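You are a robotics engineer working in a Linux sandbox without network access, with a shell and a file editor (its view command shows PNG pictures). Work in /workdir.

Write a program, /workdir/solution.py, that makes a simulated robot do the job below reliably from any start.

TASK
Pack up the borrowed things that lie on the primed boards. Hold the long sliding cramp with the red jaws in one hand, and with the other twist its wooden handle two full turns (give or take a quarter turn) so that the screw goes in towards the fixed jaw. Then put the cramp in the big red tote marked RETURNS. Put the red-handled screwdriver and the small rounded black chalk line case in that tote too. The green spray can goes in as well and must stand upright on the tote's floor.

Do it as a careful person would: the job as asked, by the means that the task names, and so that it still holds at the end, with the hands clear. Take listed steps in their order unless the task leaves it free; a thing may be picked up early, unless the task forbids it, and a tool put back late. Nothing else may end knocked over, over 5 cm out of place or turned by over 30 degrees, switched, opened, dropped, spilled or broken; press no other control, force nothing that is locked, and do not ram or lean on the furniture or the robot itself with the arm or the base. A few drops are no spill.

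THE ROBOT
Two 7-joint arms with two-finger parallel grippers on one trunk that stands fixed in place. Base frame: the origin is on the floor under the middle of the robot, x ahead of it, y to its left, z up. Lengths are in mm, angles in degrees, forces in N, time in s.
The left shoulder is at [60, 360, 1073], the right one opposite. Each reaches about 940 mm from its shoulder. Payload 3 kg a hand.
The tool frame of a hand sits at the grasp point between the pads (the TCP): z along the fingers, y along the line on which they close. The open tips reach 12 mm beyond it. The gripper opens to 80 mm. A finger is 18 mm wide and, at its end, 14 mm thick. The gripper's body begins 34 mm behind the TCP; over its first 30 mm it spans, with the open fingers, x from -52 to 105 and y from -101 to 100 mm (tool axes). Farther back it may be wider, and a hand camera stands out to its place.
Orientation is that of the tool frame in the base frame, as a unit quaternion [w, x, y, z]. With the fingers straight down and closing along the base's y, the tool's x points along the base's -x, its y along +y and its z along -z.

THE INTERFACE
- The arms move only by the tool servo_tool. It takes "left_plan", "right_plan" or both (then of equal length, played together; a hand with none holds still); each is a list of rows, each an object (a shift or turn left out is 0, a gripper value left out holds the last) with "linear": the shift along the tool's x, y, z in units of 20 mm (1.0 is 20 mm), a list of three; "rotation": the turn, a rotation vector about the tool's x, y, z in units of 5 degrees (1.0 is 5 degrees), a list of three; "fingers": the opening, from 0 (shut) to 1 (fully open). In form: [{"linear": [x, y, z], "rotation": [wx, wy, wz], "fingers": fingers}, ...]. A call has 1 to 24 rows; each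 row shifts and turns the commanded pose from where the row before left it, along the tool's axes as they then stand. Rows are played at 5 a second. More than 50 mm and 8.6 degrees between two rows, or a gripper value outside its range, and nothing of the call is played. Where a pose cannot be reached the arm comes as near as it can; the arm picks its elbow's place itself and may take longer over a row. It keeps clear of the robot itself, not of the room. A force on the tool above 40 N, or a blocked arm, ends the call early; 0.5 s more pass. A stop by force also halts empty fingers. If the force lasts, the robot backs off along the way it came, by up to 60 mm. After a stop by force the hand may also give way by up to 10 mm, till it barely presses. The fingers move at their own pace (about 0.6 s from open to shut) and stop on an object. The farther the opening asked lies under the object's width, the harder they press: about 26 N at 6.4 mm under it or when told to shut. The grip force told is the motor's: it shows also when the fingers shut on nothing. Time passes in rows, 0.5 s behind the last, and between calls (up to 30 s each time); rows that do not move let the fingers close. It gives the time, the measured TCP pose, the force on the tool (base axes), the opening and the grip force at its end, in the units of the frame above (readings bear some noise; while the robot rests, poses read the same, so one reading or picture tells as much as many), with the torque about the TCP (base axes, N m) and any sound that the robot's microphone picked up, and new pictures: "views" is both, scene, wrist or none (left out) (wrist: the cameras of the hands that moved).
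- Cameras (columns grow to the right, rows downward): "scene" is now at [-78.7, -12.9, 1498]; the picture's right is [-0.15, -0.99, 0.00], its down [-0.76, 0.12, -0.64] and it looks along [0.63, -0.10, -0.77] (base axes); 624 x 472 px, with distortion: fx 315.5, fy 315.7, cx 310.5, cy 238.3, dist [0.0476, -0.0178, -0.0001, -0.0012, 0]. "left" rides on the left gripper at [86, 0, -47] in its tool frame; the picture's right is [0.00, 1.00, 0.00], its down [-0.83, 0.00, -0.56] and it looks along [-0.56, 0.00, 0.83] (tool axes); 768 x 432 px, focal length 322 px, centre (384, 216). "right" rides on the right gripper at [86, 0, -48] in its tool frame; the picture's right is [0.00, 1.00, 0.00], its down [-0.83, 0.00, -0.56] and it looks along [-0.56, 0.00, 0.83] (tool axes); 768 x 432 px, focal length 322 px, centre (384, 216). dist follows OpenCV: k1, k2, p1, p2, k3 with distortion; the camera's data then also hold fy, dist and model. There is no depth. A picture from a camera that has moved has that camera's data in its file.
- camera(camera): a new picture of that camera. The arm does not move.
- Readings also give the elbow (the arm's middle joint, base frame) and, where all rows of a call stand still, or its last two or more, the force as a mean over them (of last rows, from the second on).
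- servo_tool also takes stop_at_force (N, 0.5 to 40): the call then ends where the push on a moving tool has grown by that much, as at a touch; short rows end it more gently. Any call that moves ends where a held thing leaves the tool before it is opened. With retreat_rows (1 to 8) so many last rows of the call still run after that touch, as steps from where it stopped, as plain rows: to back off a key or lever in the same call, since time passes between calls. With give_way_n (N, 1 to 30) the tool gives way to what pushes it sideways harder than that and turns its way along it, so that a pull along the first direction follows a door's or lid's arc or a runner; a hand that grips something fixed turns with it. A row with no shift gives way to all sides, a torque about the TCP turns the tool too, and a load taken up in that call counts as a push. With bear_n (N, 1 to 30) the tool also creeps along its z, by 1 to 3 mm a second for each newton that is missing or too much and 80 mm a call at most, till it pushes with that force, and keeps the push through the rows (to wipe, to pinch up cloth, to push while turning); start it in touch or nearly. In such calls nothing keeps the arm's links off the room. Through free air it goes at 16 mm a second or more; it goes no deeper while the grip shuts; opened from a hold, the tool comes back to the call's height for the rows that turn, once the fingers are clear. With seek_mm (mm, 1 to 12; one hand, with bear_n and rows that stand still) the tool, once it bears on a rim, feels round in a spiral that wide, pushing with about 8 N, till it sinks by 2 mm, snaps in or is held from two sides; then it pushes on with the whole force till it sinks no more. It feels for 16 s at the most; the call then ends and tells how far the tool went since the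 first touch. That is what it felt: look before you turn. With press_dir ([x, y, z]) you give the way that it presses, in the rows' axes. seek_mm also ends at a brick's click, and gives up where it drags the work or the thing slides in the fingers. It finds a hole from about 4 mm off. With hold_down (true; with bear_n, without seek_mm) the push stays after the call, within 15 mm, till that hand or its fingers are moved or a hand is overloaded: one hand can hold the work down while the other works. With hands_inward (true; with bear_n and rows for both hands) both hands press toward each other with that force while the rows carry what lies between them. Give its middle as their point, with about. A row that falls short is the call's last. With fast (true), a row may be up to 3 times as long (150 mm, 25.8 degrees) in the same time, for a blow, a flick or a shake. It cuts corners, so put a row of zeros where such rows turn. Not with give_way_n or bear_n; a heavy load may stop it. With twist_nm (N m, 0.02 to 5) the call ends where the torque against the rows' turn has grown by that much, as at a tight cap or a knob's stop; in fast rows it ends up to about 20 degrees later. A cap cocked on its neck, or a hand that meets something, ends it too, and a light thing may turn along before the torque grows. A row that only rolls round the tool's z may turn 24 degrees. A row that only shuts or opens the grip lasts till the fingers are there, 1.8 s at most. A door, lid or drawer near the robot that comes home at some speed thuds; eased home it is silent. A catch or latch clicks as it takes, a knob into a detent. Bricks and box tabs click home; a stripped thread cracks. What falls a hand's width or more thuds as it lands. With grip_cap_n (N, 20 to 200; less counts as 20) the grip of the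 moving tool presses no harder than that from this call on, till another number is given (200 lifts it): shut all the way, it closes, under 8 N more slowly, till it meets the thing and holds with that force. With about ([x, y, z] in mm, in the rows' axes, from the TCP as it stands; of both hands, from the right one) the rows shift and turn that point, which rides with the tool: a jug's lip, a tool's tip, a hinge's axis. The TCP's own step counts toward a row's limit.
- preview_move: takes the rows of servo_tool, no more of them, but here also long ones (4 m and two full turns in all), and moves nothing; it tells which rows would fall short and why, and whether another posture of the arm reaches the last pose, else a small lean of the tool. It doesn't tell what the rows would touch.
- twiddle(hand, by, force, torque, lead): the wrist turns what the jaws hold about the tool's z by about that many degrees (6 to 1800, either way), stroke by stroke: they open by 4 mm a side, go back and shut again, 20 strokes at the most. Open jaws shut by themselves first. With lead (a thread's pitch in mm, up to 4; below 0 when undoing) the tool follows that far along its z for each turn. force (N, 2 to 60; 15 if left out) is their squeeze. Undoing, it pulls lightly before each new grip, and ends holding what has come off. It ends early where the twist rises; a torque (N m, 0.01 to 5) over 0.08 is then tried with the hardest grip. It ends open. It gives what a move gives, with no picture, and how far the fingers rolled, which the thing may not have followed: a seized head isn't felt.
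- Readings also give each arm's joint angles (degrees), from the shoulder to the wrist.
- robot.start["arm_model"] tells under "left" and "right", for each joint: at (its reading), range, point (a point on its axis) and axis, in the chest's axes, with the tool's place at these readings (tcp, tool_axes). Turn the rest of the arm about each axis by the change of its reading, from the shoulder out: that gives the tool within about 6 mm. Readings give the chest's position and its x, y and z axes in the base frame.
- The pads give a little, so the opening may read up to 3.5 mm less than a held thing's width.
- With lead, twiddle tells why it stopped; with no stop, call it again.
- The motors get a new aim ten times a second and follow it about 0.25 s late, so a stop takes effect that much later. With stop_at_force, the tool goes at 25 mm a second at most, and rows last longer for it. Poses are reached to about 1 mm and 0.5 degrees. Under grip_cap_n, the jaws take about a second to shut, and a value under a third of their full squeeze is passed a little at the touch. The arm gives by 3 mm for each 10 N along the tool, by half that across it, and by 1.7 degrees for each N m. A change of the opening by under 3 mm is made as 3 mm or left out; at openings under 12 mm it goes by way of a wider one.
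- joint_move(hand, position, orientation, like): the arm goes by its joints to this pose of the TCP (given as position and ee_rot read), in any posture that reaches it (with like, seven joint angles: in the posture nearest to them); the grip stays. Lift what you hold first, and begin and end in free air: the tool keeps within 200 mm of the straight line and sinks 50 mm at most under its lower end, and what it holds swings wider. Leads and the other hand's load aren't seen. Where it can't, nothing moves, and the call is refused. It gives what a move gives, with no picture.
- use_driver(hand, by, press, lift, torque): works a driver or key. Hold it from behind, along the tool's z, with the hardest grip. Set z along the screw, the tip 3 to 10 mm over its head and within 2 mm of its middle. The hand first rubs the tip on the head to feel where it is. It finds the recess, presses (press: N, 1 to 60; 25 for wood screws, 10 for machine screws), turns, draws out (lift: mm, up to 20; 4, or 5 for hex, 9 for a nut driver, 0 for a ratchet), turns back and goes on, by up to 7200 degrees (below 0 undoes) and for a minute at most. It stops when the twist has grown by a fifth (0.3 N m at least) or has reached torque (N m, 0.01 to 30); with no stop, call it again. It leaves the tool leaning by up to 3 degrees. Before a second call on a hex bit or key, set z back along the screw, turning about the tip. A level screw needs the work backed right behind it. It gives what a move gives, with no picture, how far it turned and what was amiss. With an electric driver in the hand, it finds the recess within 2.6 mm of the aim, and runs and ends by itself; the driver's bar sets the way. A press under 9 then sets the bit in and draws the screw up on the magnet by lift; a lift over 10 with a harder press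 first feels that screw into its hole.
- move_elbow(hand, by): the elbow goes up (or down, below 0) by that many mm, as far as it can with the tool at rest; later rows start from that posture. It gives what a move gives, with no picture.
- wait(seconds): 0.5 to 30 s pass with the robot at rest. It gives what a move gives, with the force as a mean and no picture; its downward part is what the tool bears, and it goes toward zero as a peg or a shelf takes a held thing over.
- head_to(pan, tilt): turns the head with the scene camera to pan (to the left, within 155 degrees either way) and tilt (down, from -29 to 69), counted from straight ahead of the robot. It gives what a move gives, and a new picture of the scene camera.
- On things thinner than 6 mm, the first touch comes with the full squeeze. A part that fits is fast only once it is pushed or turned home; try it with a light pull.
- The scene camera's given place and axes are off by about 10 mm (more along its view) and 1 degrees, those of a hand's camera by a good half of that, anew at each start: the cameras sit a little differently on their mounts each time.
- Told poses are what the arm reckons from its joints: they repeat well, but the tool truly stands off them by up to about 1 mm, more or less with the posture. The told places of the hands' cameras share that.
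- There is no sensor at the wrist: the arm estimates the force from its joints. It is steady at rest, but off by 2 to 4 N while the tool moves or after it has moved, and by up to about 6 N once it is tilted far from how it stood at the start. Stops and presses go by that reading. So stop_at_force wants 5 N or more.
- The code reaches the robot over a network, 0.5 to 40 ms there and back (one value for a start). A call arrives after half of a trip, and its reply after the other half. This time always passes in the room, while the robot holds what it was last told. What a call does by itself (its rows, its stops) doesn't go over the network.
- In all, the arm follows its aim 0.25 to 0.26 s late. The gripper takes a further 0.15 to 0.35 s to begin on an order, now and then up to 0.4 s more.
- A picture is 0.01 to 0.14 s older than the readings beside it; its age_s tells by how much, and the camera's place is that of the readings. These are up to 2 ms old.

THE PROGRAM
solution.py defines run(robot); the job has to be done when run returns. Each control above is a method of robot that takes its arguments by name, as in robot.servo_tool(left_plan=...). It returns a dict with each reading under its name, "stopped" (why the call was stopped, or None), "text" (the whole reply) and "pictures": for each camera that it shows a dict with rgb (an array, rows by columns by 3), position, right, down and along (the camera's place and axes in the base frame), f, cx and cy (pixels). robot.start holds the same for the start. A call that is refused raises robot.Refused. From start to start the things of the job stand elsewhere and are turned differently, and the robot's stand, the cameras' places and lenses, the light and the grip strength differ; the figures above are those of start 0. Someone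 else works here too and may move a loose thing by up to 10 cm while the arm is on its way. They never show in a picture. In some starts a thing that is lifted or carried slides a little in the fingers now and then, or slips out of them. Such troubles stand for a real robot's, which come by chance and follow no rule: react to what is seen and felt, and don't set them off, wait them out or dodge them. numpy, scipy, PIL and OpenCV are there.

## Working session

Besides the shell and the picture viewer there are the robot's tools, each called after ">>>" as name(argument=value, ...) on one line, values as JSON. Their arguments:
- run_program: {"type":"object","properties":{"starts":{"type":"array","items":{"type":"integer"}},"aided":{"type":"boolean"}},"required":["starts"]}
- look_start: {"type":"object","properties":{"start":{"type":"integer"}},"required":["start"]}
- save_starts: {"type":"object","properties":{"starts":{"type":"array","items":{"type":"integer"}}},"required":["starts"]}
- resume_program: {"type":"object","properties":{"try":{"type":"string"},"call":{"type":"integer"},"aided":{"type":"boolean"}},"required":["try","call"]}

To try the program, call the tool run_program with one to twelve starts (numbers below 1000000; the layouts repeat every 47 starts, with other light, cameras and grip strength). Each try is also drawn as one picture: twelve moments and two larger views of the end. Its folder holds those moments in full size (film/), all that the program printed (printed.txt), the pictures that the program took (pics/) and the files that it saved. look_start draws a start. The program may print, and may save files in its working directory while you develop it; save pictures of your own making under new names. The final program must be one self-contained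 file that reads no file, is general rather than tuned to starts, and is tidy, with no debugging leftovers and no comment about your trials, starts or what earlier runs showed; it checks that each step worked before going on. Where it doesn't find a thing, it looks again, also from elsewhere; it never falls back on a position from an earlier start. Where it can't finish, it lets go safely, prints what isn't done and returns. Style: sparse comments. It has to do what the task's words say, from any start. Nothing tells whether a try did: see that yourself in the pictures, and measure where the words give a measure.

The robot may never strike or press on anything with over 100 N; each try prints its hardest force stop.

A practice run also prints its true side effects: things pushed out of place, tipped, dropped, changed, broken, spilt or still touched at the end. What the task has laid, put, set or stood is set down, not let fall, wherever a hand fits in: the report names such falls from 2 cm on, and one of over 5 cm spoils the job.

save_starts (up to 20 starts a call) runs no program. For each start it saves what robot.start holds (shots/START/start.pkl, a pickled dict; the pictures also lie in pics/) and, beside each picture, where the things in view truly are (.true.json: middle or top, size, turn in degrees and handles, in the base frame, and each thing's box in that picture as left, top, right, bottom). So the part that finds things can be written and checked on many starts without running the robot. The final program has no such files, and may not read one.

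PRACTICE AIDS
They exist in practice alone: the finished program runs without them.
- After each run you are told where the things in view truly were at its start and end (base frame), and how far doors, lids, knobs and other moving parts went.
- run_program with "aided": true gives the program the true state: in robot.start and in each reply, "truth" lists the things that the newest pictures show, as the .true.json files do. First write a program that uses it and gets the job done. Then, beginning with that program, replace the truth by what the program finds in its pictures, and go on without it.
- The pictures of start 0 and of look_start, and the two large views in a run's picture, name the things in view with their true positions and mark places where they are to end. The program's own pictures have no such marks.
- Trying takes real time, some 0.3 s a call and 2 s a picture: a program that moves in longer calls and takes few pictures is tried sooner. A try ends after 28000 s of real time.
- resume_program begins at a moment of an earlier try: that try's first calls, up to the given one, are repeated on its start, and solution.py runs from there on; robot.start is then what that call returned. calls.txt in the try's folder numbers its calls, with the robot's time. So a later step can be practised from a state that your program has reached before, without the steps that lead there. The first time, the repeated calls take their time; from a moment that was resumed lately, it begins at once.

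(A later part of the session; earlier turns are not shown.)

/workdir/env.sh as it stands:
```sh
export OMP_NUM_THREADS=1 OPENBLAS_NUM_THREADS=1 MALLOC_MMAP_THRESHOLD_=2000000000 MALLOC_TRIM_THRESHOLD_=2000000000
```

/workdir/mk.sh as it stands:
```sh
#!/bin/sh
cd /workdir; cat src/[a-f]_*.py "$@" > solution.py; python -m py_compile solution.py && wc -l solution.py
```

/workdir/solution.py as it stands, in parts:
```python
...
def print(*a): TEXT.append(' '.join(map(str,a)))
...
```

```bash
cd /workdir && cat src/e_plan*
```

```text
# ---------------------------------------------------------------- planning

Grip = namedtuple('Grip', 'thing pose width')  # pose: the tool in the thing's frame
Plan = namedtuple('Plan', 'merit grip path q')
TRUNK = (shift(-120, 0, 1100), (90, 110, 600))
NOTHING = np.empty((0, 4))
STROKE = 90
SWING = np.array([50, 40, 50, 50, 70, 70, 120])  # the most that the joints turn in one move
FAR_SWING = 2.5 * SWING
MARGIN = 4  # the least clearance of a plan
APART = (0, 0, 0, 10)  # and what the arms keep from each other on top of it


def best(plans):
    return max(filter(None, plans), key=lambda plan: plan.merit, default=None)


def best_hand(plans):
    return max(filter(plans.get, HANDS), key=lambda hand: plans[hand].merit, default=None)


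def load_of(grip):
    return carried_balls(inv(grip.pose), grip.thing.balls) if grip else NOTHING


class Space:
    """One arm among what it has to keep clear of."""

    def __init__(self, arm, boxes, balls):
        self.arm, self.boxes, self.balls = arm, boxes + [TRUNK], balls

    def beside(self, arm, q):
        """The same, with the other arm in these postures as well."""
        return Space(self.arm, self.boxes[:-1], np.vstack([self.balls, *(arm.balls(q, PALM) + APART)]))

    def gap(self, balls):
        return np.minimum(box_gap(balls, self.boxes), ball_gap(balls, self.balls))

    def clearance(self, q, tip, low=False):
        """tip holds the balls of fingers and load; with low, these may touch the boards."""
        balls = self.arm.balls(q, np.vstack([PALM, tip]))
        raised = balls[..., :-len(tip), :] if low else balls
        own = ball_gap(*np.split(balls[..., len(FOREARM) + 1:, :], [3], -2))
        return np.minimum(np.minimum(self.gap(balls), own), (raised[..., 2] - raised[..., 3]).min(-1) - BOARD)

    def trace(self, paths, anchor, tip, margin=MARGIN):
        """For each tool path, the best joint path and its merit, which is -inf where there is none."""
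        arm, length = self.arm, paths.shape[1]
        goals = np.repeat(paths, 5, 0)
        q, miss = np.zeros((len(goals), length, 7)), np.zeros((len(goals), length))
        q[:, anchor], miss[:, anchor] = arm.ik(goals[:, anchor], arm.seeds(paths[:, anchor]), 26, True)
        for i in [*range(anchor + 1, length), *range(anchor - 1, -1, -1)]:
            q[:, i], miss[:, i] = arm.ik(goals[:, i], q[:, i - np.sign(i - anchor)], 5)
        slack = np.minimum(q - arm.low, arm.high - q).min((1, 2))
        sound = (miss.max(1) < 1.5) & (slack > 4) & (np.abs(np.diff(q, axis=1)).max((1, 2), initial=0) < 45)
        room = np.full(len(q), -np.inf)
        if sound.any():
            room[sound] = self.clearance(q[sound], tip, low=True).min(1)
        strain = np.abs(q[:, anchor, [2, 4]]).sum(1) / 400
        merit = np.sqrt(room.clip(0, 20) / 20) + np.sqrt(slack.clip(0, 25) / 25) - strain
        merit[room < margin] = -np.inf
        chosen = 5 * np.arange(len(paths)) + merit.reshape(-1, 5).argmax(1)
        return q[chosen], merit[chosen]

    def choose(self, paths, anchor, tip, bonus=0.0, grip=None):
        """The best of the paths as a plan, or None."""
        keep = self.arm.in_reach(paths).all(1)
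        if not keep.any():
            return None
        q, merit = self.trace(paths[keep], anchor, tip)
        merit += np.broadcast_to(bonus, keep.shape)[keep]
        i = merit.argmax()
        return Plan(merit[i], grip, paths[keep][i], q[i]) if np.isfinite(merit[i]) else None

    def too_tight(self, plan, path):
        """Whether the plan has lost its room by being corrected to this path."""
        q, miss = self.arm.ik(path, plan.q, 6)
        arm_room = self.clearance(q, finger_balls(plan.grip.width + 14), low=True).min()
        hand_room = box_gap(carried_balls(path, PALM), self.boxes).min() - MARGIN
        return miss.max() > 3 or min(arm_room, hand_room) < MARGIN / 2

    def route(self, start, goal, tip, laden):
        """Postures that lead from start to goal through free air, or None."""
        ends = np.array([start, goal])
        near = self.clearance(ends, tip)
        share = np.linspace(0, 1, 25)
        wanted = np.minimum(40, np.minimum(near[0] - 1 + 150 * share, near[1] - 1 + 150 * share[::-1]))
        straight = np.linspace(start, goal, 4)
        spread = np.array([1, 1.2, 1, 1, 0.7, 0.7, 0.5]) * np.array([0, 1, 1, 0])[:, None]
        tries = straight[None]
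        for size in (30, 25, 15, 10, 0):
            q = between(3 * share, tries)
            short = (wanted - self.clearance(q, tip)).clip(0).max(1)
            cost = norm(np.diff(tries, axis=1), axis=2).sum(1) + 10 * short
            if laden:
                up = self.arm.fk(q)[0][:, 2, :3].reshape(len(q), -1, 3)
                sway = norm(up - np.linspace(up[0, 0], up[0, -1], len(share)), axis=2).max(1)
                cost += 500 * (sway - 0.3).clip(0)
            i = cost.argmin()
            if short[i] < 3 and len(tries) == 1:
                return ends[1:]
            if not size:
                break
            noise = rng.normal(size=(70, 4, 7)) * 0.6 + rng.normal(size=(70, 1, 7))
            noise *= spread * size * rng.uniform(0.2, 1, (70, 1, 1))
            noise[0] = 0
            tries = tries[i] + noise
            tries[:, 1:3] = tries[:, 1:3].clip(self.arm.low + 6, self.arm.high - 6)
        least = min(8, near.min() - 3)
        return tries[i, 1:] if self.clearance(q[i], tip).min() > least else self.explore(ends, tip, least)

    def explore(self, ends, tip, least):
        """For tight places: grows a tree of free moves from each end until the two meet."""
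        def free(starts, goals):
            moves = np.stack(np.broadcast_arrays(starts, goals), 1)
            share = np.linspace(0, 1, 2 + int(np.abs(goals - starts).max() / 4))
            return self.clearance(between(share[1:], moves), tip).min(1) > least

        low, high = np.maximum(ends.min(0) - 50, self.arm.low + 6), np.minimum(ends.max(0) + 50, self.arm.high - 6)
        trees = [[end[None]] for end in ends]
        for side in (0, 1) * 25:
            mine, theirs = (np.array([way[-1] for way in tree]) for tree in (trees[side], trees[1 - side]))
            aims = rng.uniform(low, high, (60, 7))
            nearest = cdist(aims, mine).argmin(1)
            steps = aims - mine[nearest]
            reached = mine[nearest] + 20 * steps / norm(steps, axis=1, keepdims=True).clip(20)
            grown = free(mine[nearest], reached)
            trees[side] += [np.vstack([trees[side][i], q]) for i, q in zip(nearest[grown], reached[grown])]
            apart = cdist(reached[grown], theirs)
            for i in np.argsort(apart.min(1))[:3]:
                if free(reached[grown][[i]], theirs[apart[i].argmin()]):
                    way = np.vstack([trees[side][len(mine) + i], trees[1 - side][apart[i].argmin()][::-1]])
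                    way, stops = way[::-1] if side else way, [0]
                    while stops[-1] < len(way) - 1:
                        stops.append(stops[-1] + 1 + np.flatnonzero(free(way[stops[-1]], way[stops[-1] + 1:])).max(initial=0))
                    return way[stops[1:]]
        return None

    def skim(self, start, plan, tip, spots):
        """Postures that take a load level to one of the spots and only there up, to join the plan's path."""
        arm, grip = self.arm, plan.grip.pose
        entry, spot, rise, early = grid((0, 1, 3), range(len(spots) + 2), (0, 45), (0.5, 1))
        first, last = arm.fk(start)[0][0] @ inv(grip), (plan.path[entry] @ inv(grip))[:, :3, 3]
        spots, low = np.vstack([first[:2, 3], last[0, :2], spots])[spot], first[2, 3] + rise
        corners = np.stack(np.broadcast_arrays(first[:3, 3], first[:3, 3] + np.outer(rise, Z), np.c_[spots, low],
                                               np.c_[spots, np.maximum(low, last[:, 2])], last), 1)
        at = np.array([0, 1, 1.2, 1.4, 1.6, 1.8, 2, 2.5, 3, 3.25, 3.5, 3.75, 4])
        share = between(at, np.outer(early, (0, 0, 1, 1, 0))[..., None] + np.eye(5)[:, 4:])
        blend = (start + share * (plan.q[entry, None] - start)).reshape(-1, 7)
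        poses = turn(Z, twist_of(arm.fk(blend)[0] @ inv(first @ grip))) @ first
        poses[:, :3, 3] = between(at, corners).reshape(-1, 3)
        q, miss = (values.reshape(len(entry), len(at), -1) for values in arm.ik(poses @ grip, blend, 10))
        q[:, -1] = plan.q[entry]
        moves = np.abs(np.diff(q, axis=1)).max(2)
        exposure = (norm(np.diff(corners[..., :2], axis=1), axis=2) * (corners[:, 1:, 2] - first[2, 3] + 35)).sum(1)
        cost = exposure + 20 * moves.sum(1)
        cost[(miss.max((1, 2)) > 3) | (np.abs(np.diff(q, axis=1)) > 0.6 * SWING).any((1, 2)) | (np.minimum(q - arm.low, arm.high - q).min((1, 2)) < 3)] = np.inf
        for i in np.argsort(cost)[:np.isfinite(cost).sum()]:
            room = self.clearance(between(np.arange(0, len(at) - 0.9, 1 / 3), q[i]), tip)
            if room.min() > min(room[0], room[-1], 16) - 1:
                gone = np.cumsum(moves[i]) // 14
                return q[i, 1:][((at[1:] % 1 == 0) | (np.diff(gone, prepend=0) > 0)) & (moves[i] > 0.2)]
        return None


def grips_on(thing, pose, sites):
    """All ways to take the thing at that pose, each with its cost."""
    grips, points = [], carried(pose, thing.points)
    for point, closing, width, tilts, cost, leans in sites:
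        ground, point = thing.ground(point), carried(pose, np.array([point], float))[0]
        near = np.vstack([point, points[norm((points - point)[:, :2], axis=1) < 40]])
        closing = pose[:3, :3] @ closing
        yaw, slope = np.degrees(np.arctan2((-closing[0], closing[2]), (closing[1], norm(closing[:2]))))
        slope *= abs(slope) > 15
        for tilt, lean, flip in zip(*grid(sorted({*tilts, *np.negative(tilts)}), leans, (0, 180))):
            tool = shift(*point) @ turn(Z, yaw) @ turn(X, slope + lean) @ turn(Z, flip) @ turn(Y, tilt) @ DOWN
            slants = np.abs(tool[2, :3])
            off_board = (ground + 1 + slants @ (9, 54, 12) - point[2]) / max(slants[2], 0.5)
            off_palm = ((point - near) @ tool[:3, 2]).max() - 31
            grip = Grip(thing, inv(pose) @ tool @ shift(z=-max(off_board, off_palm, 0)), width)
            if ball_gap(carried_balls(grip.pose, PALM), thing.balls) > 3:
                grips.append((grip, cost + (tilt / 80) ** 2 + (lean / 25) ** 2))
    return grips


def pick_paths(tool, sunk=0):
    """In along the fingers, or straight down into the tote, then straight up; the grasp is the fourth pose."""
    way_in = np.array([90, 55, 25, 0, 0, 0, 0]) * (not sunk)
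    heights = [90 + sunk, 100, 25, 0, 35, 140, 120 + sunk] if sunk else [0, 0, 0, 0, 35, 75, 120]
    return shift(z=heights) @ tool[..., None, :, :] @ shift(z=-way_in)


def pick_plans(space, thing, pose=None, sites=None, moved=None):
    """Best first. With moved, the thing is not lifted but brought to that pose, and the hand draws back."""
    pose = thing.pose if pose is None else pose
    options = [(grip, cost) for grip, cost in grips_on(thing, pose, sites or thing.sites())
               if space.arm.in_reach(pose @ grip.pose)]
    plans = []
    for width in {grip.width for grip, _ in options}:
        alike = [option for option in options if option[0].width == width]
        grips = np.array([grip.pose for grip, _ in alike])
        paths = pick_paths(pose @ grips, thing.sunk)
        if moved is not None:
            paths[:, 4:] = moved @ grips[:, None] @ shift(z=[0, -45, -90])
        q, merit = space.trace(paths, 3, finger_balls(thing.opening(width)))
        plans += [Plan(merit[i] - cost, grip, paths[i], q[i])
                  for i, (grip, cost) in enumerate(alike) if np.isfinite(merit[i])]
    return sorted(plans, key=lambda plan: -plan.merit)


def put_plan(space, others, picks, places, stance, rise, cost):
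    """The best pick together with a way straight down to a resting pose, as a pair of plans.

    The search starts from places on the floor and closes in on the best of each kind.
    others are the balls to keep off; cost rates any resting pose.
    """
    thing = picks[0].grip.thing
    grips, merits, lifted = map(np.array, zip(*[(pick.grip.pose, pick.merit, pick.q[-1]) for pick in picks]))
    fingers = finger_balls(max(pick.grip.width for pick in picks) + 14)
    pitch, roll = grid(*thing.slants)
    poises = turn(Y, -pitch) @ turn(X, roll) @ stance
    poises = shift(z=-carried(poises, thing.points)[..., 2].min(1)) @ poises
    awkward, sinking = np.abs(pitch) / 16 + np.abs(roll) / 24, poises[:, 2, 3] - poises[0, 2, 3]
    used, poised = rng.integers((len(picks), len(poises)), size=(len(places), 2)).T
    for size, count, margin in ((16, 100, -50), (10, 60, -15), (6, 40, -5), (4, 25, 0), (2, 20, 2), (0, 1, MARGIN)):
        tools = places @ poises[poised] @ grips[used]
        hand_room = box_gap(carried_balls(tools, np.vstack([PALM, fingers])), space.boxes) - MARGIN
        keep = np.flatnonzero(space.arm.in_reach(tools @ shift(z=3)) & (hand_room > margin))
        rests = places[keep] @ poises[poised[keep]]
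        load = carried_balls(rests, thing.balls)
        load_room = np.minimum(box_gap(load, space.boxes) + 2, gap_from_above(load, others) + 7)
        room = np.minimum(hand_room[keep], load_room)
        if not (room > margin).any():
            return None
        value = hand_room[keep].clip(max=24) / 14 + load_room.clip(max=34) / 30 + room.clip(max=8) / 3 - 3
        unpropped = (gap_from_above(load - (0, 0, 13, 0), others) / 4 + 1).clip(0, 3)
        value -= awkward[poised[keep]] + unpropped * (sinking[poised[keep]] - 15).clip(0) / 12
        value += merits[used[keep]] - cost(rests) - (twist_of(rests @ inv(thing.pose)) / 180) ** 2
        order = np.argsort(-np.where(room > margin, value, -np.inf))[:(room > margin).sum()]
        kinds = np.c_[used, tools[:, :2, 3] // 100, places[:, :2, 0] // 0.5][keep[order]]
        order = order[np.sort(np.unique(kinds, axis=0, return_index=True)[1])][:max(2 * count, 30)]
        top = keep[order]
        paths = shift(z=rise * np.array([1, 0.75, 0.5, 0.3, 0.12, 0])) @ tools[top, None]
        q, merit = space.trace(paths, 5, fingers, margin)
        merit += value[order] - (((q[:, 0] - lifted[used[top]]) / FAR_SWING) ** 2).sum(1)
        ranks = np.argsort(-merit)[:min(count, np.isfinite(merit).sum())]
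        if not len(ranks):
            return None
        i, pick = ranks[0], picks[used[top[ranks[0]]]]
        again, child = grid(top[ranks], np.arange(2000 // count))
        x, y, yaw = rng.normal(size=(3, len(again))) * size * (child > 1)
        places, used = places[again] @ shift(x, y) @ turn(Z, 0.7 * yaw), used[again]
        poised = np.where(child % 2, rng.integers(len(poises), size=len(again)), poised[again])
    return pick, Plan(merit[i], pick.grip, paths[i], q[i])


def cramp_rests(tote, cramp):
    """The cramp is too long to lie flat: its fixed jaw goes into a corner, then its end is lowered."""
    poses = []
    for pitch, gap, height in ((30, 22, 235), (30, 22, 120), (30, 22, 14), (30, 2, 6), (24, 2, 1),
                               (18, 2, 0), (14, 2, 0), (10, 2, 0)):
        tilted = turn(Z, 35.8) @ turn(Y, -pitch)
        corner = carried(tilted, cramp.points).min(0)
        poses.append(shift(*(np.r_[gap - tote.INNER, tote.FLOOR + height] - corner)) @ tilted)
    return tote.pose @ turn(Z, [[0], [180]]) @ cramp.facing(poses)


def rake_plan(space, others, walls, picks, thing, cost):
    """The best pick of a rake, with a sweep that pushes the thing to a cheaper place."""
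    rake = picks[0].grip.thing
    bearing, length = rng.uniform((60, 40), (300, 170), (900, 2)).T
    way = shift(*thing.pose[:2, 3], BOARD + rake.height + 10) @ turn(Z, bearing)
    rear = carried(inv(way) @ thing.pose, thing.points)[..., :1].min(1)
    pushed = np.outer(length, (0, 0, 0, 0.5, 1, 1, 1))
    heights = (2 * thing.height + 40) * np.array([1, 0.5, 0, 0, 0, 0, 1])
    poses = (way[:, None] @ shift(rear + pushed - (14, 14, 14, 0, 0, 10, 10), 0, heights)
             @ inv(rng.choice(rake.rake_faces(), len(way)))[:, None])
    places = way[:, None] @ shift(pushed[:, 3:5]) @ inv(way)[:, None] @ thing.pose
    swept = np.concatenate([carried_balls(poses[:, 2:5], rake.balls).reshape(len(way), -1, 4),
                            carried_balls(places, thing.balls).reshape(len(way), -1, 4)], 1)
    free = np.minimum(gap_from_above(swept, others), box_gap(swept, walls)) > 12
    free &= cost(places[:, 1]) < cost(thing.pose[None]) - 1
    bonus = -cost(places[free, 1]) - length[free] / 200
    plans = [(pick, space.choose(poses[free] @ pick.grip.pose, 2, finger_balls(25), bonus + pick.merit, pick.grip))
             for pick in picks]
    return max((pair for pair in plans if pair[1]), key=lambda pair: pair[1].merit, default=None)


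def stand_plan(space, can):
    """Takes the fallen can by its cap, tips it up and draws back; the grasp is the fourth pose."""
    grips = [grip for grip, _ in grips_on(can, can.pose, [Site((0, 0, 72), can.across(), 56, (0, 20, 35, 50, 60))])]
    if not grips:
        return None
    tools = can.standing_up() @ np.array([grip.pose for grip in grips])[:, None]
    paths = np.concatenate([pick_paths(tools[:, 0], can.sunk)[:, :3], tools, tools[:, -1:] @ shift(z=[-30, -70])], 1)
    plan = space.choose(paths, 6, finger_balls(80))
    return plan and plan._replace(grip=Grip(can, inv(can.pose) @ plan.path[3], 56))


def topple_plan(space, cramp, middle):
    """Shut fingers come down beside the sliding jaw and push it over, to where there is room near the middle."""
    jaw = carried(cramp.pose, cramp.jaw.points)
    side, yaw, tilt = grid((-90, 90), range(0, 360, 90), (-15, 0, 15))
    ways = shift(*jaw[:, :2].mean(0), max(jaw[:, 2].max() - 16, BOARD + 25)) @ turn(Z, heading(cramp.pose) + side)
    rear = carried(inv(ways), jaw)[..., :1].min(1) - 24
    paths = (ways[:, None] @ shift(np.where(np.arange(5) < 3, rear, 40), 0, [90, 45, 0, 0, 90])
             @ (turn(Z, yaw) @ turn(Y, tilt) @ DOWN)[:, None])
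    landings = ways @ shift(65) @ inv(ways) @ cramp.seated()
    room = box_gap(carried_balls(landings[:, None] @ turn(X, [0, 180]), cramp.balls), space.boxes).min(1)
    bonus = room.clip(max=20) / 5 - norm(landings[:, :2, 3] - middle, axis=1) / 100
    return space.choose(paths, 2, finger_balls(0), bonus)


def twist_paths(cramp_pose, middle):
    """In to the handle, one stroke, and out again."""
    angles = np.add.outer(middle, STROKE * np.array([0.5, 0.5, 0.5, 0.25, 0, -0.25, -0.5, -0.5, -0.5]))
    away = shift(z=[-90, -45, 0, 0, 0, 0, 0, -45, -90])
    return cramp_pose[..., None, :, :] @ shift(*Cramp.HANDLE) @ turn(X, angles + 180) @ away


def twist_plan(holder, twister, grip, spots):
    """The posture in which one arm is to hold the cramp, best low over a bare spot, and the other's stroke."""
    low, high = (340, -200, 970, 60, 15, 65), (500, 260, 1130, 130, 65, 115)
    x, y, z, yaw, roll, middle = rng.uniform(low, high, (3000, 6)).T
    landings = shift(x, y, BOARD + 15) @ turn(Z, yaw)
    safety = box_gap(carried_balls(landings, grip.thing.balls), holder.boxes).clip(max=90) / 90
    safety += (x - z) / 300 - cdist(np.c_[x, y], spots).min(1) / 150
    top = np.r_[np.argsort(-safety)[:200], np.arange(150)]
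    poses = (shift(x, y, z) @ turn(Z, yaw) @ grip.thing.facing(turn(X, -roll)))[top]
    held, merit = holder.trace((poses @ grip.pose)[:, None], 0, np.vstack([finger_balls(18), load_of(grip)]))
    paths = twist_paths(poses, middle[top])
    q, stroke_merit = twister.trace(paths, 4, finger_balls(80))
    apart = ball_gap(twister.arm.balls(q, PALM), holder.arm.balls(held, PALM)).min(1)
    room = twister.clearance(q, finger_balls(80)).min(1)
    merit += stroke_merit + safety[top] + room.clip(max=50) / 35 + np.where(apart > 15, apart.clip(max=60) / 50, -np.inf)
    i = merit.argmax()
    if not np.isfinite(merit[i]):
        raise Setback('there is no room to work the handle')
    return held[i, 0], Plan(merit[i], None, paths[i], q[i])
```

```bash
cd /workdir && sed -n 1,340p src/f_job*
```

```text
# ---------------------------------------------------------------- the job

TWIST = 720
PATIENCE = 36  # with one thing, in steps; an impasse counts as several
CLEAR = 1080  # the height at which an empty hand is above everything on the boards
IN_HAND = (3, 1, 4, 1.5, 3, 1)  # how far a held thing may have slid and turned


class Job:
    def __init__(self, robot):
        self.rig = Rig(robot)
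        self.tote = Tote()
        self.items = self.cramp, self.driver, self.chalk, self.can = Cramp(), Screwdriver(), ChalkLine(), Can()
        self.eyes = Eyes(self.rig, [self.tote, *self.items])
        self.held = dict.fromkeys(HANDS)
        self.packed, self.fallen, self.places = [], set(), []
        self.task, self.patience = self.cramp, dict.fromkeys(self.items, PATIENCE)
        self.turned, self.raisings, self.relays, self.regrips = 0.0, 0, 0, 0
        self.in_doubt = True

    # -- moving about

    def follow_hands(self):
        for hand, grip in self.held.items():
            if grip:
                grip.thing.pose = self.rig.tool(hand) @ inv(grip.pose)

    def space(self, hand, *skip, other='now'):
        """other tells where to reckon with the other arm: 'now', 'parked' or None."""
        self.follow_hands()
        own = self.held[hand] and self.held[hand].thing
        boxes = [box for thing in self.eyes.things
                 if thing.pose is not None and thing not in (*skip, own) for box in thing.boxes()]
        if self.in_doubt:
            boxes.append((shift(750, 0, BOARD), (400, 900, 210)))  # whatever may stand on the boards
        balls = [[*(arm.shoulder - drop * Z), 95] for arm in self.rig.arms.values() for drop in (0, 110, 220)]
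        if other:
            arm = self.rig.arms[OTHER[hand]]
            q = arm.parked if other == 'parked' else self.rig.joints(OTHER[hand])
            balls += list(arm.balls(q, np.vstack([PALM, finger_balls(self.rig.width(OTHER[hand]))])) + APART)
        return Space(self.rig.arms[hand], boxes, np.array(balls))

    def tip(self, hand):
        return np.vstack([finger_balls(self.rig.width(hand)), load_of(self.held[hand])])

    def pass_through(self, hand, postures):
        for posture in postures:
            stopped = self.rig.swing(hand, posture)
            self.check_hold(hand)
            if stopped:
                raise Setback(f'the {hand} arm was stopped on its way')

    def travel(self, hand, goal, insist=False):
        """With insist, the other arm has to give way if there is no getting past it."""
        q, other = self.rig.joints(hand), OTHER[hand]
        if np.abs(goal - q).max() < 1:
            return
        stops = self.space(hand).route(q, goal, self.tip(hand), bool(self.held[hand]))
        if stops is None and insist:
            if self.held[other]:
                self.lift(other, 120)
            self.travel(other, self.rig.arms[other].parked)
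            stops = self.space(hand).route(q, goal, self.tip(hand), bool(self.held[hand]))
        if stops is None:
            raise Setback(f'there is no free way for the {hand} arm')
        for stop in stops:
            count = int((np.abs(stop - q) / SWING).max()) + 1
            self.pass_through(hand, np.linspace(q, stop, count + 1)[1:])
            q = stop

    def park(self, hand):
        parked = self.rig.arms[hand].parked
        if not self.held[hand] and np.abs(self.rig.joints(hand) - parked).max() > 12:
            self.travel(hand, parked, insist=True)

    def rise(self):
        for hand in HANDS:
            tool = self.rig.tool(hand)
            if not self.held[hand] and tool[2, 3] < CLEAR - 5:
                self.rig.line(hand, shift(z=CLEAR - tool[2, 3]) @ tool, step=5, stop_at_force=15)

    def check_hold(self, hand):
        rig, grip = self.rig, self.held[hand]
        if grip and rig.state['stopped']:
            rig.grip(hand, 0)
        if grip and rig.width(hand) < grip.width - 10:
            self.follow_hands()
            self.held[hand], grip.thing.pose = None, grip.thing.seated()
            self.fallen.add(grip.thing)
            raise Setback(f'the {grip.thing.name} slipped out of the fingers')

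    # -- looking

    def lying(self):
        """The tote and the things that are neither in it nor in a hand."""
        away = self.packed + [grip.thing for grip in self.held.values() if grip]
        return [thing for thing in self.eyes.things if thing not in away]

    def look_at(self, hand, target, distance, rolls):
        """Brings a hand's camera to where it sees the target from about that distance; gives its view, if any."""
        lean, bearing, roll = grid((0, 15, 30), range(0, 360, 30), rolls)
        tools = (shift(*target) @ turn(Z, bearing) @ turn(Y, -lean) @ turn(Z, roll - bearing) @ turn(Y, 27)
                 @ DOWN @ shift(-86, 0, 47) @ shift(*(-distance * turn(Y, -27)[:3, 2])))
        plan = self.space(hand).choose(tools[:, None], 0, self.tip(hand), -lean / 40)
        if not plan:
            return []
        self.travel(hand, plan.q[0], insist=True)
        self.rig.grip(hand, 80)
        return [self.eyes.view(hand)]

    def look_round(self, target):
        views = []
        for hand in HANDS:
            if self.held[hand]:
                views.append(self.eyes.view(hand))
            else:
                self.park(OTHER[hand])
                for rolls in ((-80, -60), (80, 60)):
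                    views += self.look_at(hand, target, 500, rolls)
        self.park('left')
        return views + [self.eyes.view('scene')]

    def survey(self):
        """Finds what lies about, looking from further places for as long as something is missing."""
        eyes, tote, things = self.eyes, self.tote, self.lying()
        before, again = tote.pose, tote.pose is not None
        self.rise()
        views = [] if again else [eyes.view(name) for name in eyes.cameras]
        poses = [pose for thing in things for pose in ([thing.pose] if again else eyes.guesses(thing, views)[:1])]
        middle = np.mean([pose[:2, 3] for pose in poses if pose is not None] or [(600, 0)], 0)
        for offset in ((0, 40), (150, 200), (-200, 150), (0, -250)):
            views += self.look_round((*(middle + offset), BOARD))
            eyes.locate(things, views, again)
            if tote.pose is None:
                tote.pose = before
            if all(thing.pose is not None for thing in (tote, *self.todo())):
                break
        if tote.pose is None:
            raise Impasse('the tote is not to be seen')
        for thing in self.packed:
            thing.pose = max(tote.pose @ turn(Z, [0, 180]) @ inv(before), key=np.trace) @ thing.pose
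        for thing in things[1:]:
            if thing.pose is not None and not self.note_if_packed(thing) and abs(thing.ground((0, 0)) - BOARD) < 4:
                self.places.append(thing.pose[:2, 3])
        self.in_doubt = False

    def note_if_packed(self, thing):
        """Tells whether it is in the tote. What has fallen in there is still to be set down properly."""
        inside = self.tote.holds(thing)
        thing.sunk = 130 * inside
        if inside and thing not in self.fallen and (thing is not self.can or thing.upright()):
            self.packed.append(thing)
        return inside

    def observe(self, hand):
        """Makes sure that nothing has been moved; gives the views of the hand and the head."""
        self.follow_hands()
        views = [self.eyes.view(name) for name in (hand, 'scene')]
        for thing in self.lying():
            if thing.pose is not None and self.eyes.has_moved(thing, views):
                raise Setback(f'the {thing.name} is no longer where it was')
        return views

    def refit_grip(self, hand, views):
        """Finds how the load sits in the hand by now."""
        self.follow_hands()
        grip = self.held[hand]
        seen = self.eyes.follow(grip.thing, views, IN_HAND, (0, 12, 24, 36))
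        self.held[hand] = grip._replace(pose=inv(grip.thing.pose) @ self.rig.tool(hand))
        return seen

    # -- taking and setting down

    def approach(self, hand, grip):
        """Looks at the thing twice more on the way in; gives the path as it is then."""
        rig, thing = self.rig, grip.thing
        seen = self.eyes.follow(thing, self.observe(hand)[:1])
        if seen:
            path = pick_paths(thing.pose @ grip.pose, thing.sunk)
            rig.line(hand, *path[:2], step=10, opening=thing.opening(grip.width), stop_at_force=8)
        if not seen or not self.eyes.follow(thing, [self.eyes.view(hand)]):
            raise Setback(f'the {thing.name} is not where it was expected')
        path = pick_paths(thing.pose @ grip.pose, thing.sunk)
        if rig.line(hand, *path[1:3], step=10, stop_at_force=8) or rig.line(hand, path[3], step=3, stop_at_force=6):
            rig.line(hand, rig.tool(hand) @ shift(z=-1))
        return path

    def close_on(self, hand, plan):
        rig, grip, thing = self.rig, plan.grip, plan.grip.thing
        self.travel(hand, plan.q[0])
        rig.grip(hand, 80)
        path = self.approach(hand, grip)

        def arrived():
            return norm(rig.tool(hand)[:3, 3] - path[3, :3, 3]) < 11

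        if arrived() and rig.grip(hand, 0):
            rig.line(hand, rig.tool(hand) @ shift(z=-1.5))
            rig.grip(hand, 0)
        if not arrived() or not -6 < rig.width(hand) - grip.width < 8:
            rig.grip(hand, thing.opening(grip.width))
            rig.line(hand, path[0])
            raise Setback(f'the fingers did not get hold of the {thing.name}')
        self.held[hand] = grip._replace(pose=inv(thing.pose) @ rig.tool(hand))
        if thing in self.packed:
            self.packed.remove(thing)

    def lift(self, hand, height):
        """Raises the load until it is at least that high over the boards."""
        self.follow_hands()
        rise = BOARD + height - self.held[hand].thing.bottom()
        if rise > 3:
            self.rig.line(hand, shift(z=rise) @ self.rig.tool(hand), step=10)
            self.check_hold(hand)

    def open_hand(self, hand, opening):
        self.follow_hands()
        self.fallen.discard(self.held[hand].thing)
        self.held[hand] = None
        self.rig.grip(hand, opening)

    def release(self, hand, clear):
        """Opens a little, rises straight up by that much and sees where the thing has come to rest."""
        grip, tool = self.held[hand], self.rig.tool(hand)
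        self.open_hand(hand, grip.width + 14)
        self.rig.line(hand, shift(z=30) @ tool, step=8)
        self.rig.line(hand, shift(z=clear) @ tool)
        thing, spread = grip.thing, grip.thing.tumbled
        if not self.tote.holds(thing):
            thing.pose, spread = thing.seated(), thing.seating
        if self.eyes.follow(thing, [self.eyes.view(hand)], spread) or thing is not self.can:
            self.note_if_packed(thing)
        else:
            self.in_doubt = True

    def carry(self, hand, plan, low=False):
        """Brings the load over its place; gives the way down, corrected by what is seen there."""
        before, thing, postures = self.tote.pose, plan.grip.thing, None
        if low:
            self.lift(hand, thing.cruise)
            postures = self.space(hand).skim(self.rig.joints(hand), plan, self.tip(hand), self.spots(12))
        if postures is None:
            self.lift(hand, 120 + thing.sunk)
            self.travel(hand, plan.q[0])
        else:
            self.pass_through(hand, postures)
        views = self.observe(hand)
        self.eyes.follow(self.tote, views[:1])
        self.refit_grip(hand, views)
        return self.tote.pose @ inv(before) @ plan.path @ inv(plan.grip.pose) @ self.held[hand].pose

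    def put(self, hand, plan):
        """Carries the load low, as it may slip, and lowers it onto its place until it is felt to stand there."""
        rig, path = self.rig, self.carry(hand, plan, low=True)
        if self.space(hand).too_tight(plan, path):
            return  # the load sits otherwise than was planned for
        above = max(rig.tool(hand)[2, 3] - path[-1, 2, 3], 20)
        (rig.line(hand, *shift(z=[above, 20]) @ path[-1], step=5, stop_at_force=9)
         or rig.line(hand, shift(z=-14) @ path[-1], step=1.5, stop_at_force=6))
        self.check_hold(hand)
        thing, height = plan.grip.thing, rig.tool(hand)[2, 3]
        if height > path[-1, 2, 3] + 8:
            self.refit_grip(hand, [self.eyes.view(name) for name in (hand, 'scene')])
            if thing.pose[2, 3] > (plan.path[-1] @ inv(plan.grip.pose))[2, 3] + 12:
                rig.line(hand, path[0], step=15)
                self.check_hold(hand)
                raise Setback(f'the {thing.name} met something on its way down')
        self.release(hand, path[0, 2, 3] - height)

    def others(self, *but):
        return np.vstack([[(0, 0, 0, 0)], *(carried_balls(thing.pose, thing.balls) for thing in self.items
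                                            if thing not in but and thing.pose is not None)])

    def plan_to_tote(self, space, picks):
        thing, tote = picks[0].grip.thing, self.tote
        x, y, yaw = rng.uniform(-1, 1, (3, 8000))
        places = tote.pose @ shift(x * 150, y * 130, tote.FLOOR) @ turn(Z, 180 * yaw)

        def cost(poses):
            return 100.0 * (np.abs((inv(tote.pose) @ poses)[:, :2, 3]) > tote.INNER).any(1)

        return put_plan(space, self.others(thing), picks, places, np.eye(4), 235, cost)

    def spots(self, count):
        """Spots on the boards, between those where things have lain."""
        places = np.array(self.places or [thing.pose[:2, 3] for thing in self.items if thing.pose is not None])
        spots = rng.dirichlet(np.full(len(places), 1.6 / len(places)), count) @ places
        return spots + 0.1 * (places.mean(0) - spots)

    def plan_to_board(self, space, picks, reserved=NOTHING, toward=None):
        """To a spot near the arm that serves the tote, pointing toward that heading if one is given."""
        thing, spots = picks[0].grip.thing, self.spots(1500)
        others = self.others(thing)
        places = shift(*spots.T, BOARD) @ turn(Z, rng.uniform(0, 360, len(spots)))
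        shoulder = min((arm.shoulder[:2] for arm in self.rig.arms.values()),
                       key=lambda place: norm(place - self.tote.pose[:2, 3]))

        def cost(poses):
            place = poses[:, :2, 3]
            askew = 0 if toward is None else 10 * (1 - (turn(Z, -toward) @ poses @ inv(thing.stance()))[:, 0, 0])
            astray = norm(place[:, None] - spots[:300], axis=2).min(1)
            crowded = (55 - ball_gap(carried_balls(poses, thing.balls), others)).clip(0)
            far = (norm(place - shoulder, axis=1) - 620).clip(0)
            return far / 100 + (astray - 10).clip(0) / 5 + crowded / 15 + askew

        return put_plan(space, np.vstack([others, reserved]), picks, places, thing.stance(), 110, cost)

    def plan_rake(self, thing, space, picks):
        spots = self.spots(300)

        def cost(poses):
            place = poses[:, :3, 3]
            stretch = np.min([norm(place - arm.shoulder, axis=1) for arm in self.rig.arms.values()], 0)
            astray = norm(place[:, None, :2] - spots, axis=2).min(1)
            return (stretch - 860).clip(0) / 25 + (astray / 40) ** 2

        return rake_plan(space, self.others(thing, picks[0].grip.thing), self.tote.boxes(), picks, thing, cost)

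    def find_way(self, thing, planner, sites=None):
        """The best hand, its pick of the thing (unless it holds that already) and the planner's way on."""
        hands, options = list(filter(self.held.get, HANDS)), []
        for hand in hands or HANDS:
            space = self.space(hand, thing, other='parked')
            picks = [Plan(0, self.held[hand], None, [self.rig.joints(hand)])] if hands else pick_plans(space, thing, sites=sites)
            plans = picks and planner(space, picks)
            options += [(hand, *plans)] if plans else []
        return max(options, key=lambda option: option[2].merit, default=None)

    def take(self, hand, pick, onward):
        self.park(OTHER[hand])
        if not self.held[hand]:
            self.close_on(hand, pick)
        return hand, onward

    def move(self, thing, *planners):
        """Sets the thing down by the first planner that finds a way."""
        for planner in planners:
            way = self.find_way(thing, planner)
            if way:
```

```bash
cd /workdir && sed -n 341,700p src/f_job*
```

```text
                return self.put(*self.take(*way))
        raise (Impasse if any(self.held.values()) else Blocked)(f'there is no way to move the {thing.name}')

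    def out_of_reach(self, thing):
        return (thing in self.todo() and thing.pose is not None and not thing.sunk
                and not any(pick_plans(self.space(hand, *self.items, other=None), thing) for hand in HANDS))

    def rake(self, thing, tool):
        """Draws the thing nearer with the tool, or first makes room for that; tells whether either was possible."""
        if tool.pose is None:
            return False
        find_way = partial(self.find_way, tool, partial(self.plan_rake, thing), tool.rake_sites())
        way = find_way()
        if not way:
            return self.make_room(find_way, thing, tool)
        rig, hand, path = self.rig, way[0], self.carry(*self.take(*way))
        (rig.line(hand, *path[:3], step=5, stop_at_force=8)
         or rig.line(hand, *path[3:-1], step=5, stop_at_force=14))
        rig.line(hand, shift(z=path[-1, 2, 3] - path[-2, 2, 3]) @ rig.tool(hand), step=15)
        self.check_hold(hand)
        self.in_doubt = True
        return True

    def bring_nearer(self, thing):
        """With the cramp's jaw while that is at hand, later with the screwdriver; tells whether a step was made."""
        if self.cramp in self.todo():
            return self.rake(thing, self.cramp)
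        if self.driver.pose is None:
            raise Impasse(f'the {thing.name} is out of reach')
        if not self.rake(thing, self.driver):
            self.patience[thing] -= 5
            self.move(self.driver, partial(self.plan_to_board, toward=10))
        return True

    def make_room(self, find_way, *spared):
        """Sets aside the thing without which a way would be found; tells whether there was one."""
        for other in reversed(self.lying()[1:]):
            if other in spared or other.pose is None:
                continue
            pose, other.pose = other.pose, None
            way, other.pose = find_way(), pose
            if way:
                arm, pick, onward = self.rig.arms[way[0]], *way[1:]
                swept = np.vstack([*arm.balls(pick.q, np.vstack([PALM, finger_balls(80)])),
                                   *arm.balls(onward.q, np.vstack([PALM, load_of(pick.grip)]))])
                swept = swept[swept[:, 2] - swept[:, 3] < BOARD + 2 * other.height + 25] + APART
                way = self.find_way(other, partial(self.plan_to_board, reserved=swept))
            if way:
                self.put(*self.take(*way))
                return True
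        return False

    def stand_can_up(self):
        rig, can = self.rig, self.can
        plans = {hand: stand_plan(self.space(hand, can, other='parked'), can) for hand in HANDS}
        hand = best_hand(plans)
        if not hand:
            self.patience[can] -= 3
            return self.move(can, partial(self.plan_to_board, toward=-90))
        self.park(OTHER[hand])
        self.close_on(hand, plans[hand])
        tools = can.standing_up() @ self.held[hand].pose
        rig.line(hand, *(shift(z=3) @ tools), step=8, angle=3)
        rig.line(hand, shift(z=-10) @ rig.tool(hand), step=1.5, stop_at_force=5)
        self.check_hold(hand)
        self.open_hand(hand, 80)
        rig.line(hand, rig.tool(hand) @ shift(z=-70), step=10)
        self.in_doubt = True

    # -- the cramp

    def plan_cramp_to_tote(self, space, grip):
        paths = np.repeat(cramp_rests(self.tote, self.cramp) @ grip.pose, 3, 0)
        return space.choose(paths, 4, finger_balls(grip.width + 14), grip=grip)

    def plan_cramp_picks(self, space, pose):
        """The picks whose grip also serves for laying the cramp in the tote."""
        alone = self.space('right', self.cramp, other='parked')
        options = [(pick, self.plan_cramp_to_tote(alone, pick.grip)) for pick in pick_plans(space, self.cramp, pose)]
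        return [pick._replace(merit=pick.merit + put.merit) for pick, put in options if put]

    def deep_grips(self, end, pivot, swivel):
        """Ways for the left hand to raise that end, each with the cramp's move and a pick for the right."""
        cramp = self.cramp
        left, right = self.space('left', cramp, other=None), self.space('right', cramp, other=None)
        sweep = np.array([cramp.tipped(pivot, share * swivel) for share in (0, 0.5, 1)])
        room = box_gap(carried_balls(sweep, cramp.balls), left.boxes)
        if room.min() < min(room[0] - 3, MARGIN):
            return []
        tipped, sites = sweep[-1], cramp.end_sites(end)
        raisings = pick_plans(left, cramp, sites=sites, moved=tipped)
        for pick in self.plan_cramp_picks(right, tipped)[:4]:
            raisings += pick_plans(left.beside(right.arm, pick.q[3:4]), cramp, sites=sites, moved=tipped)[:2]
        return [(raising, inv(cramp.pose) @ tipped, pick) for raising in raisings
                for pick in self.plan_cramp_picks(right.beside(left.arm, raising.q[[4, 6]]), tipped)]

    def plan_deep_grip(self):
        """On the board the bar reaches only the finger tips, so the left hand first raises one end."""
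        left = self.space('left', other=None)
        for swivels in ((0,), (-14, 14)):
            options = [option for end in self.cramp.ENDS for by in swivels for option in self.deep_grips(*end, by)]
            options.sort(key=lambda option: -option[0].merit - option[2].merit)
            for raising, tipping, pick in options[:4]:
                hemmed = left.beside(self.rig.arms['right'], pick.q[3:4])
                if hemmed.route(raising.q[-1], left.arm.parked, finger_balls(34), False) is not None:
                    return raising, tipping, pick
        return None

    def take_deep_grip(self, raising, tipping, pick):
        rig = self.rig
        self.park('right')
        self.close_on('left', raising)
        down = rig.tool('left')
        try:
            rig.line('left', self.cramp.pose @ tipping @ self.held['left'].pose, step=6)
            self.check_hold('left')
            self.close_on('right', pick)
        finally:
            if self.held['left']:
                if not self.held['right']:
                    rig.line('left', down, step=4, stop_at_force=10)
                self.open_hand('left', 34)
                rig.line('left', rig.tool('left') @ shift(z=-90))
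        self.park('left')

    def topple_cramp(self):
        middle = self.spots(100).mean(0)
        plans = {hand: topple_plan(self.space(hand, self.cramp, other='parked'), self.cramp, middle) for hand in HANDS}
        hand = best_hand(plans)
        if not hand:
            raise Blocked('there is no way to lay the cramp flat')
        self.patience[self.cramp] -= 3
        self.park(OTHER[hand])
        self.travel(hand, plans[hand].q[0])
        self.observe(hand)
        self.rig.grip(hand, 0)
        self.rig.line(hand, *plans[hand].path[:-1], step=5, stop_at_force=10)
        self.in_doubt = True

    def take_cramp(self):
        """By a deep grip if at all possible, as the bar may slide out of a shallow one."""
        flat = self.cramp.wanted_rise() > 3
        plans = flat and self.raisings < 3 and self.plan_deep_grip()
        if plans:
            self.raisings += 1
            self.take_deep_grip(*plans)
            self.raisings = self.relays = 0
        else:
            picks = self.plan_cramp_picks(self.space('right', self.cramp, other='parked'), self.cramp.pose)
            if not picks or flat and self.relays < 3:
                self.raisings, self.relays = 0, self.relays + 1
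                return self.set_cramp_down()
            self.park('left')
            self.close_on('right', best(picks))
        self.lift('right', 120 + self.cramp.sunk)

    def set_cramp_down(self):
        """On the boards, lying so that both hands get at it."""
        self.move(self.cramp, partial(self.plan_to_board, toward=75))

    def measure_cramp(self, path):
        """Finds how the cramp sits in the right hand, from both ends of the left hand's stroke."""
        rig, views = self.rig, []
        for tool in (path[-1], path[0]):
            rig.line('left', *turning(rig.tool('left'), tool))
            views.append(self.eyes.view('left'))
        self.check_hold('right')
        if not self.refit_grip('right', views + [self.eyes.view('right')]):
            raise Setback('the cramp is not seen in the hand')

    def strokes(self, path):
        """Turns the handle on, a quarter turn at a time, for as long as all feels right."""
        rig = self.rig
        while self.turned < TWIST - 20:
            rig.grip('left', 0)
            if not 16 < rig.width('left') < 24:
                raise Setback('the fingers are not on the handle')
            start = rig.tool('left')
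            stopped = rig.line('left', start @ turn(X, -min(STROKE, TWIST - self.turned)))
            gained = -rotation_of(inv(start) @ rig.tool('left'))[0]
            amiss = rig.width('left') < 16 or rig.width('right') < 14
            self.turned += gained / 2 if amiss else gained
            self.cramp.screw_in(gained)
            if stopped or amiss:
                raise Setback('a stroke at the handle went amiss')
            rig.grip('left', 40)
            if self.turned < TWIST - 20:
                rig.line('left', path[2])

    def twist(self):
        rig = self.rig
        self.park('left')
        holder, twister = self.space('right', other=None), self.space('left', self.cramp, other=None)
        posture, plan = twist_plan(holder, twister, self.held['right'], self.spots(300))
        self.travel('right', posture)
        self.follow_hands()
        stroke = inv(self.cramp.pose) @ plan.path
        self.travel('left', plan.q[-1])
        rig.grip('left', 80)
        self.measure_cramp(plan.path)
        if self.held['right'].pose[2, 3] * self.cramp.face() > 4 and self.regrips < 2:
            self.regrips += 1  # the bar has slid to the finger tips
            return self.set_cramp_down()
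        path = self.cramp.pose @ stroke
        try:
            if rig.line('left', path[0], path[2], step=5, opening=44, stop_at_force=8):
                raise Setback('the left hand met the cramp on its way to the handle')
            self.strokes(path)
        finally:
            rig.grip('left', 44)
            rig.line('left', rig.tool('left') @ shift(z=-90), opening=80)
            self.check_hold('right')
        self.measure_cramp(path)

    def lay_cramp(self):
        self.park('left')
        plan = self.plan_cramp_to_tote(self.space('right'), self.held['right'])
        if not plan:
            return self.set_cramp_down()
        rig, path = self.rig, self.carry('right', plan)
        (rig.line('right', *path[:3], step=5, stop_at_force=10)
         or rig.line('right', *path[3:], step=2.5, angle=1, stop_at_force=12))
        self.check_hold('right')
        if rig.tool('right')[2, 3] > path[5, 2, 3] + 8:
            rig.line('right', path[2], path[0], step=15)
            self.check_hold('right')
            raise Setback('the cramp met something on its way down')
        self.release('right', 200)

    # -- the whole

    def todo(self):
        return [thing for thing in self.items if thing not in self.packed and self.patience[thing] > 0]

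    def advance(self, thing):
        """Does the next step with the thing."""
        grip = self.held['left'] or self.held['right']
        if grip and grip.thing is not thing or self.held['left'] and thing is self.cramp:
            self.move(grip.thing, self.plan_to_board)
        elif thing.pose is None:
            raise Impasse(f'the {thing.name} is not to be seen')
        elif thing is self.can and not grip and not thing.upright():
            self.stand_can_up()
        elif thing is not self.cramp:
            self.move(thing, self.plan_to_tote, self.plan_to_board)
        elif not grip and thing.on_edge():
            self.topple_cramp()
        elif not grip:
            self.take_cramp()
        elif self.turned < TWIST - 20:
            self.twist()
        else:
            self.lay_cramp()

    def step(self):
        if self.in_doubt:
            return self.survey()
        for self.task in (self.chalk, self.can):
            if not any(self.held.values()) and self.out_of_reach(self.task) and self.bring_nearer(self.task):
                return None
        self.task = self.todo()[0]
        try:
            self.advance(self.task)
        except Blocked:
            if self.task.sunk and self.task in self.fallen:
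                print(f'The {self.task.name} fell into the tote, where no hand fits to set it down properly.')
                self.fallen.remove(self.task)
                self.note_if_packed(self.task)
            elif not self.make_room(partial(self.find_way, self.task, lambda space, picks: picks[:1] * 2), self.task):
                raise

    def let_go(self, hand):
        """Sets the load down on the boards or, failing that, on whatever is below it."""
        self.in_doubt = False
        try:
            self.move(self.held[hand].thing, self.plan_to_board)
        except Setback:
            if self.held[hand]:
                tool = self.rig.tool(hand)
                self.rig.line(hand, shift(z=BOARD - tool[2, 3]) @ tool, step=4, stop_at_force=8)
                self.open_hand(hand, 80)
        self.in_doubt = True

    def run(self):
        while self.todo():
            self.task, effort = self.todo()[0], 1
            try:
                self.step()
            except Setback as setback:
                print(f'Setback: {setback}.')
                self.in_doubt, effort = True, 8 if isinstance(setback, Impasse) else 1
            self.patience[self.task] -= effort
        for hand in filter(self.held.get, HANDS):
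            self.let_go(hand)
        self.rise()
        for hand in HANDS:
            with suppress(Setback):
                self.park(hand)
        if self.turned < TWIST - 20:
            print(f'Not done: the handle has been turned by only {self.turned:.0f} degrees.')
        for thing in self.items:
            if thing not in self.packed:
                print(f'Not done: the {thing.name} is not packed as asked.')


def turning(start, goal):
    """Way points round the handle, 90 mm from it."""
    hub = start @ shift(z=90)
    vector = rotation_of(inv(start) @ goal)
    return [hub @ spin(vector * k) @ shift(z=-90) for k in (0.25, 0.5, 0.75)] + [goal]


def run(robot):
    Job(robot).run()
```

```bash
cd /workdir && . ./env.sh && cp -r src src_bak8 && ./mk.sh && awk 'length>120{print FILENAME": "FNR": "length": "$0}' src/*.py; python - <<'E'
import ast,re
s=open('solution.py').read()
t=ast.parse(s)
names=set()
for n in ast.walk(t):
    if isinstance(n,(ast.FunctionDef,ast.ClassDef)): names.add(n.name)
    if isinstance(n,ast.Assign):
        for x in n.targets:
            for y in ast.walk(x):
                if isinstance(y,ast.Name): names.add(y.id)
                if isinstance(y,ast.Attribute): names.add(y.attr)
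for n in sorted(names):
    c=len(re.findall(r'\b'+n+r'\b',s))
    if c<2: print(n,c)
print(re.findall(r'\.force\(',s))
E
python -m pyflakes solution.py 2>&1 | head
```

```text
1893 solution.py
src/c_vision.py: 203: 126:                         edges = view.edges(part, poses[thing], eye, boxes[thing], covariance[np.ix_(slots, slots)], narrowing)
src/e_plan.py: 136: 126:                         stops.append(stops[-1] + 1 + np.flatnonzero(free(way[stops[-1]], way[stops[-1] + 1:])).max(initial=0))
src/e_plan.py: 158: 160:         cost[(miss.max((1, 2)) > 3) | (np.abs(np.diff(q, axis=1)) > 0.6 * SWING).any((1, 2)) | (np.minimum(q - arm.low, arm.high - q).min((1, 2)) < 3)] = np.inf
src/e_plan.py: 336: 121:     merit += stroke_merit + safety[top] + room.clip(max=50) / 35 + np.where(apart > 15, apart.clip(max=60) / 50, -np.inf)
src/f_job.py: 325: 129:             picks = [Plan(0, self.held[hand], None, [self.rig.joints(hand)])] if hands else pick_plans(space, thing, sites=sites)
force 1
[]
python3.13: No module named pyflakes
```

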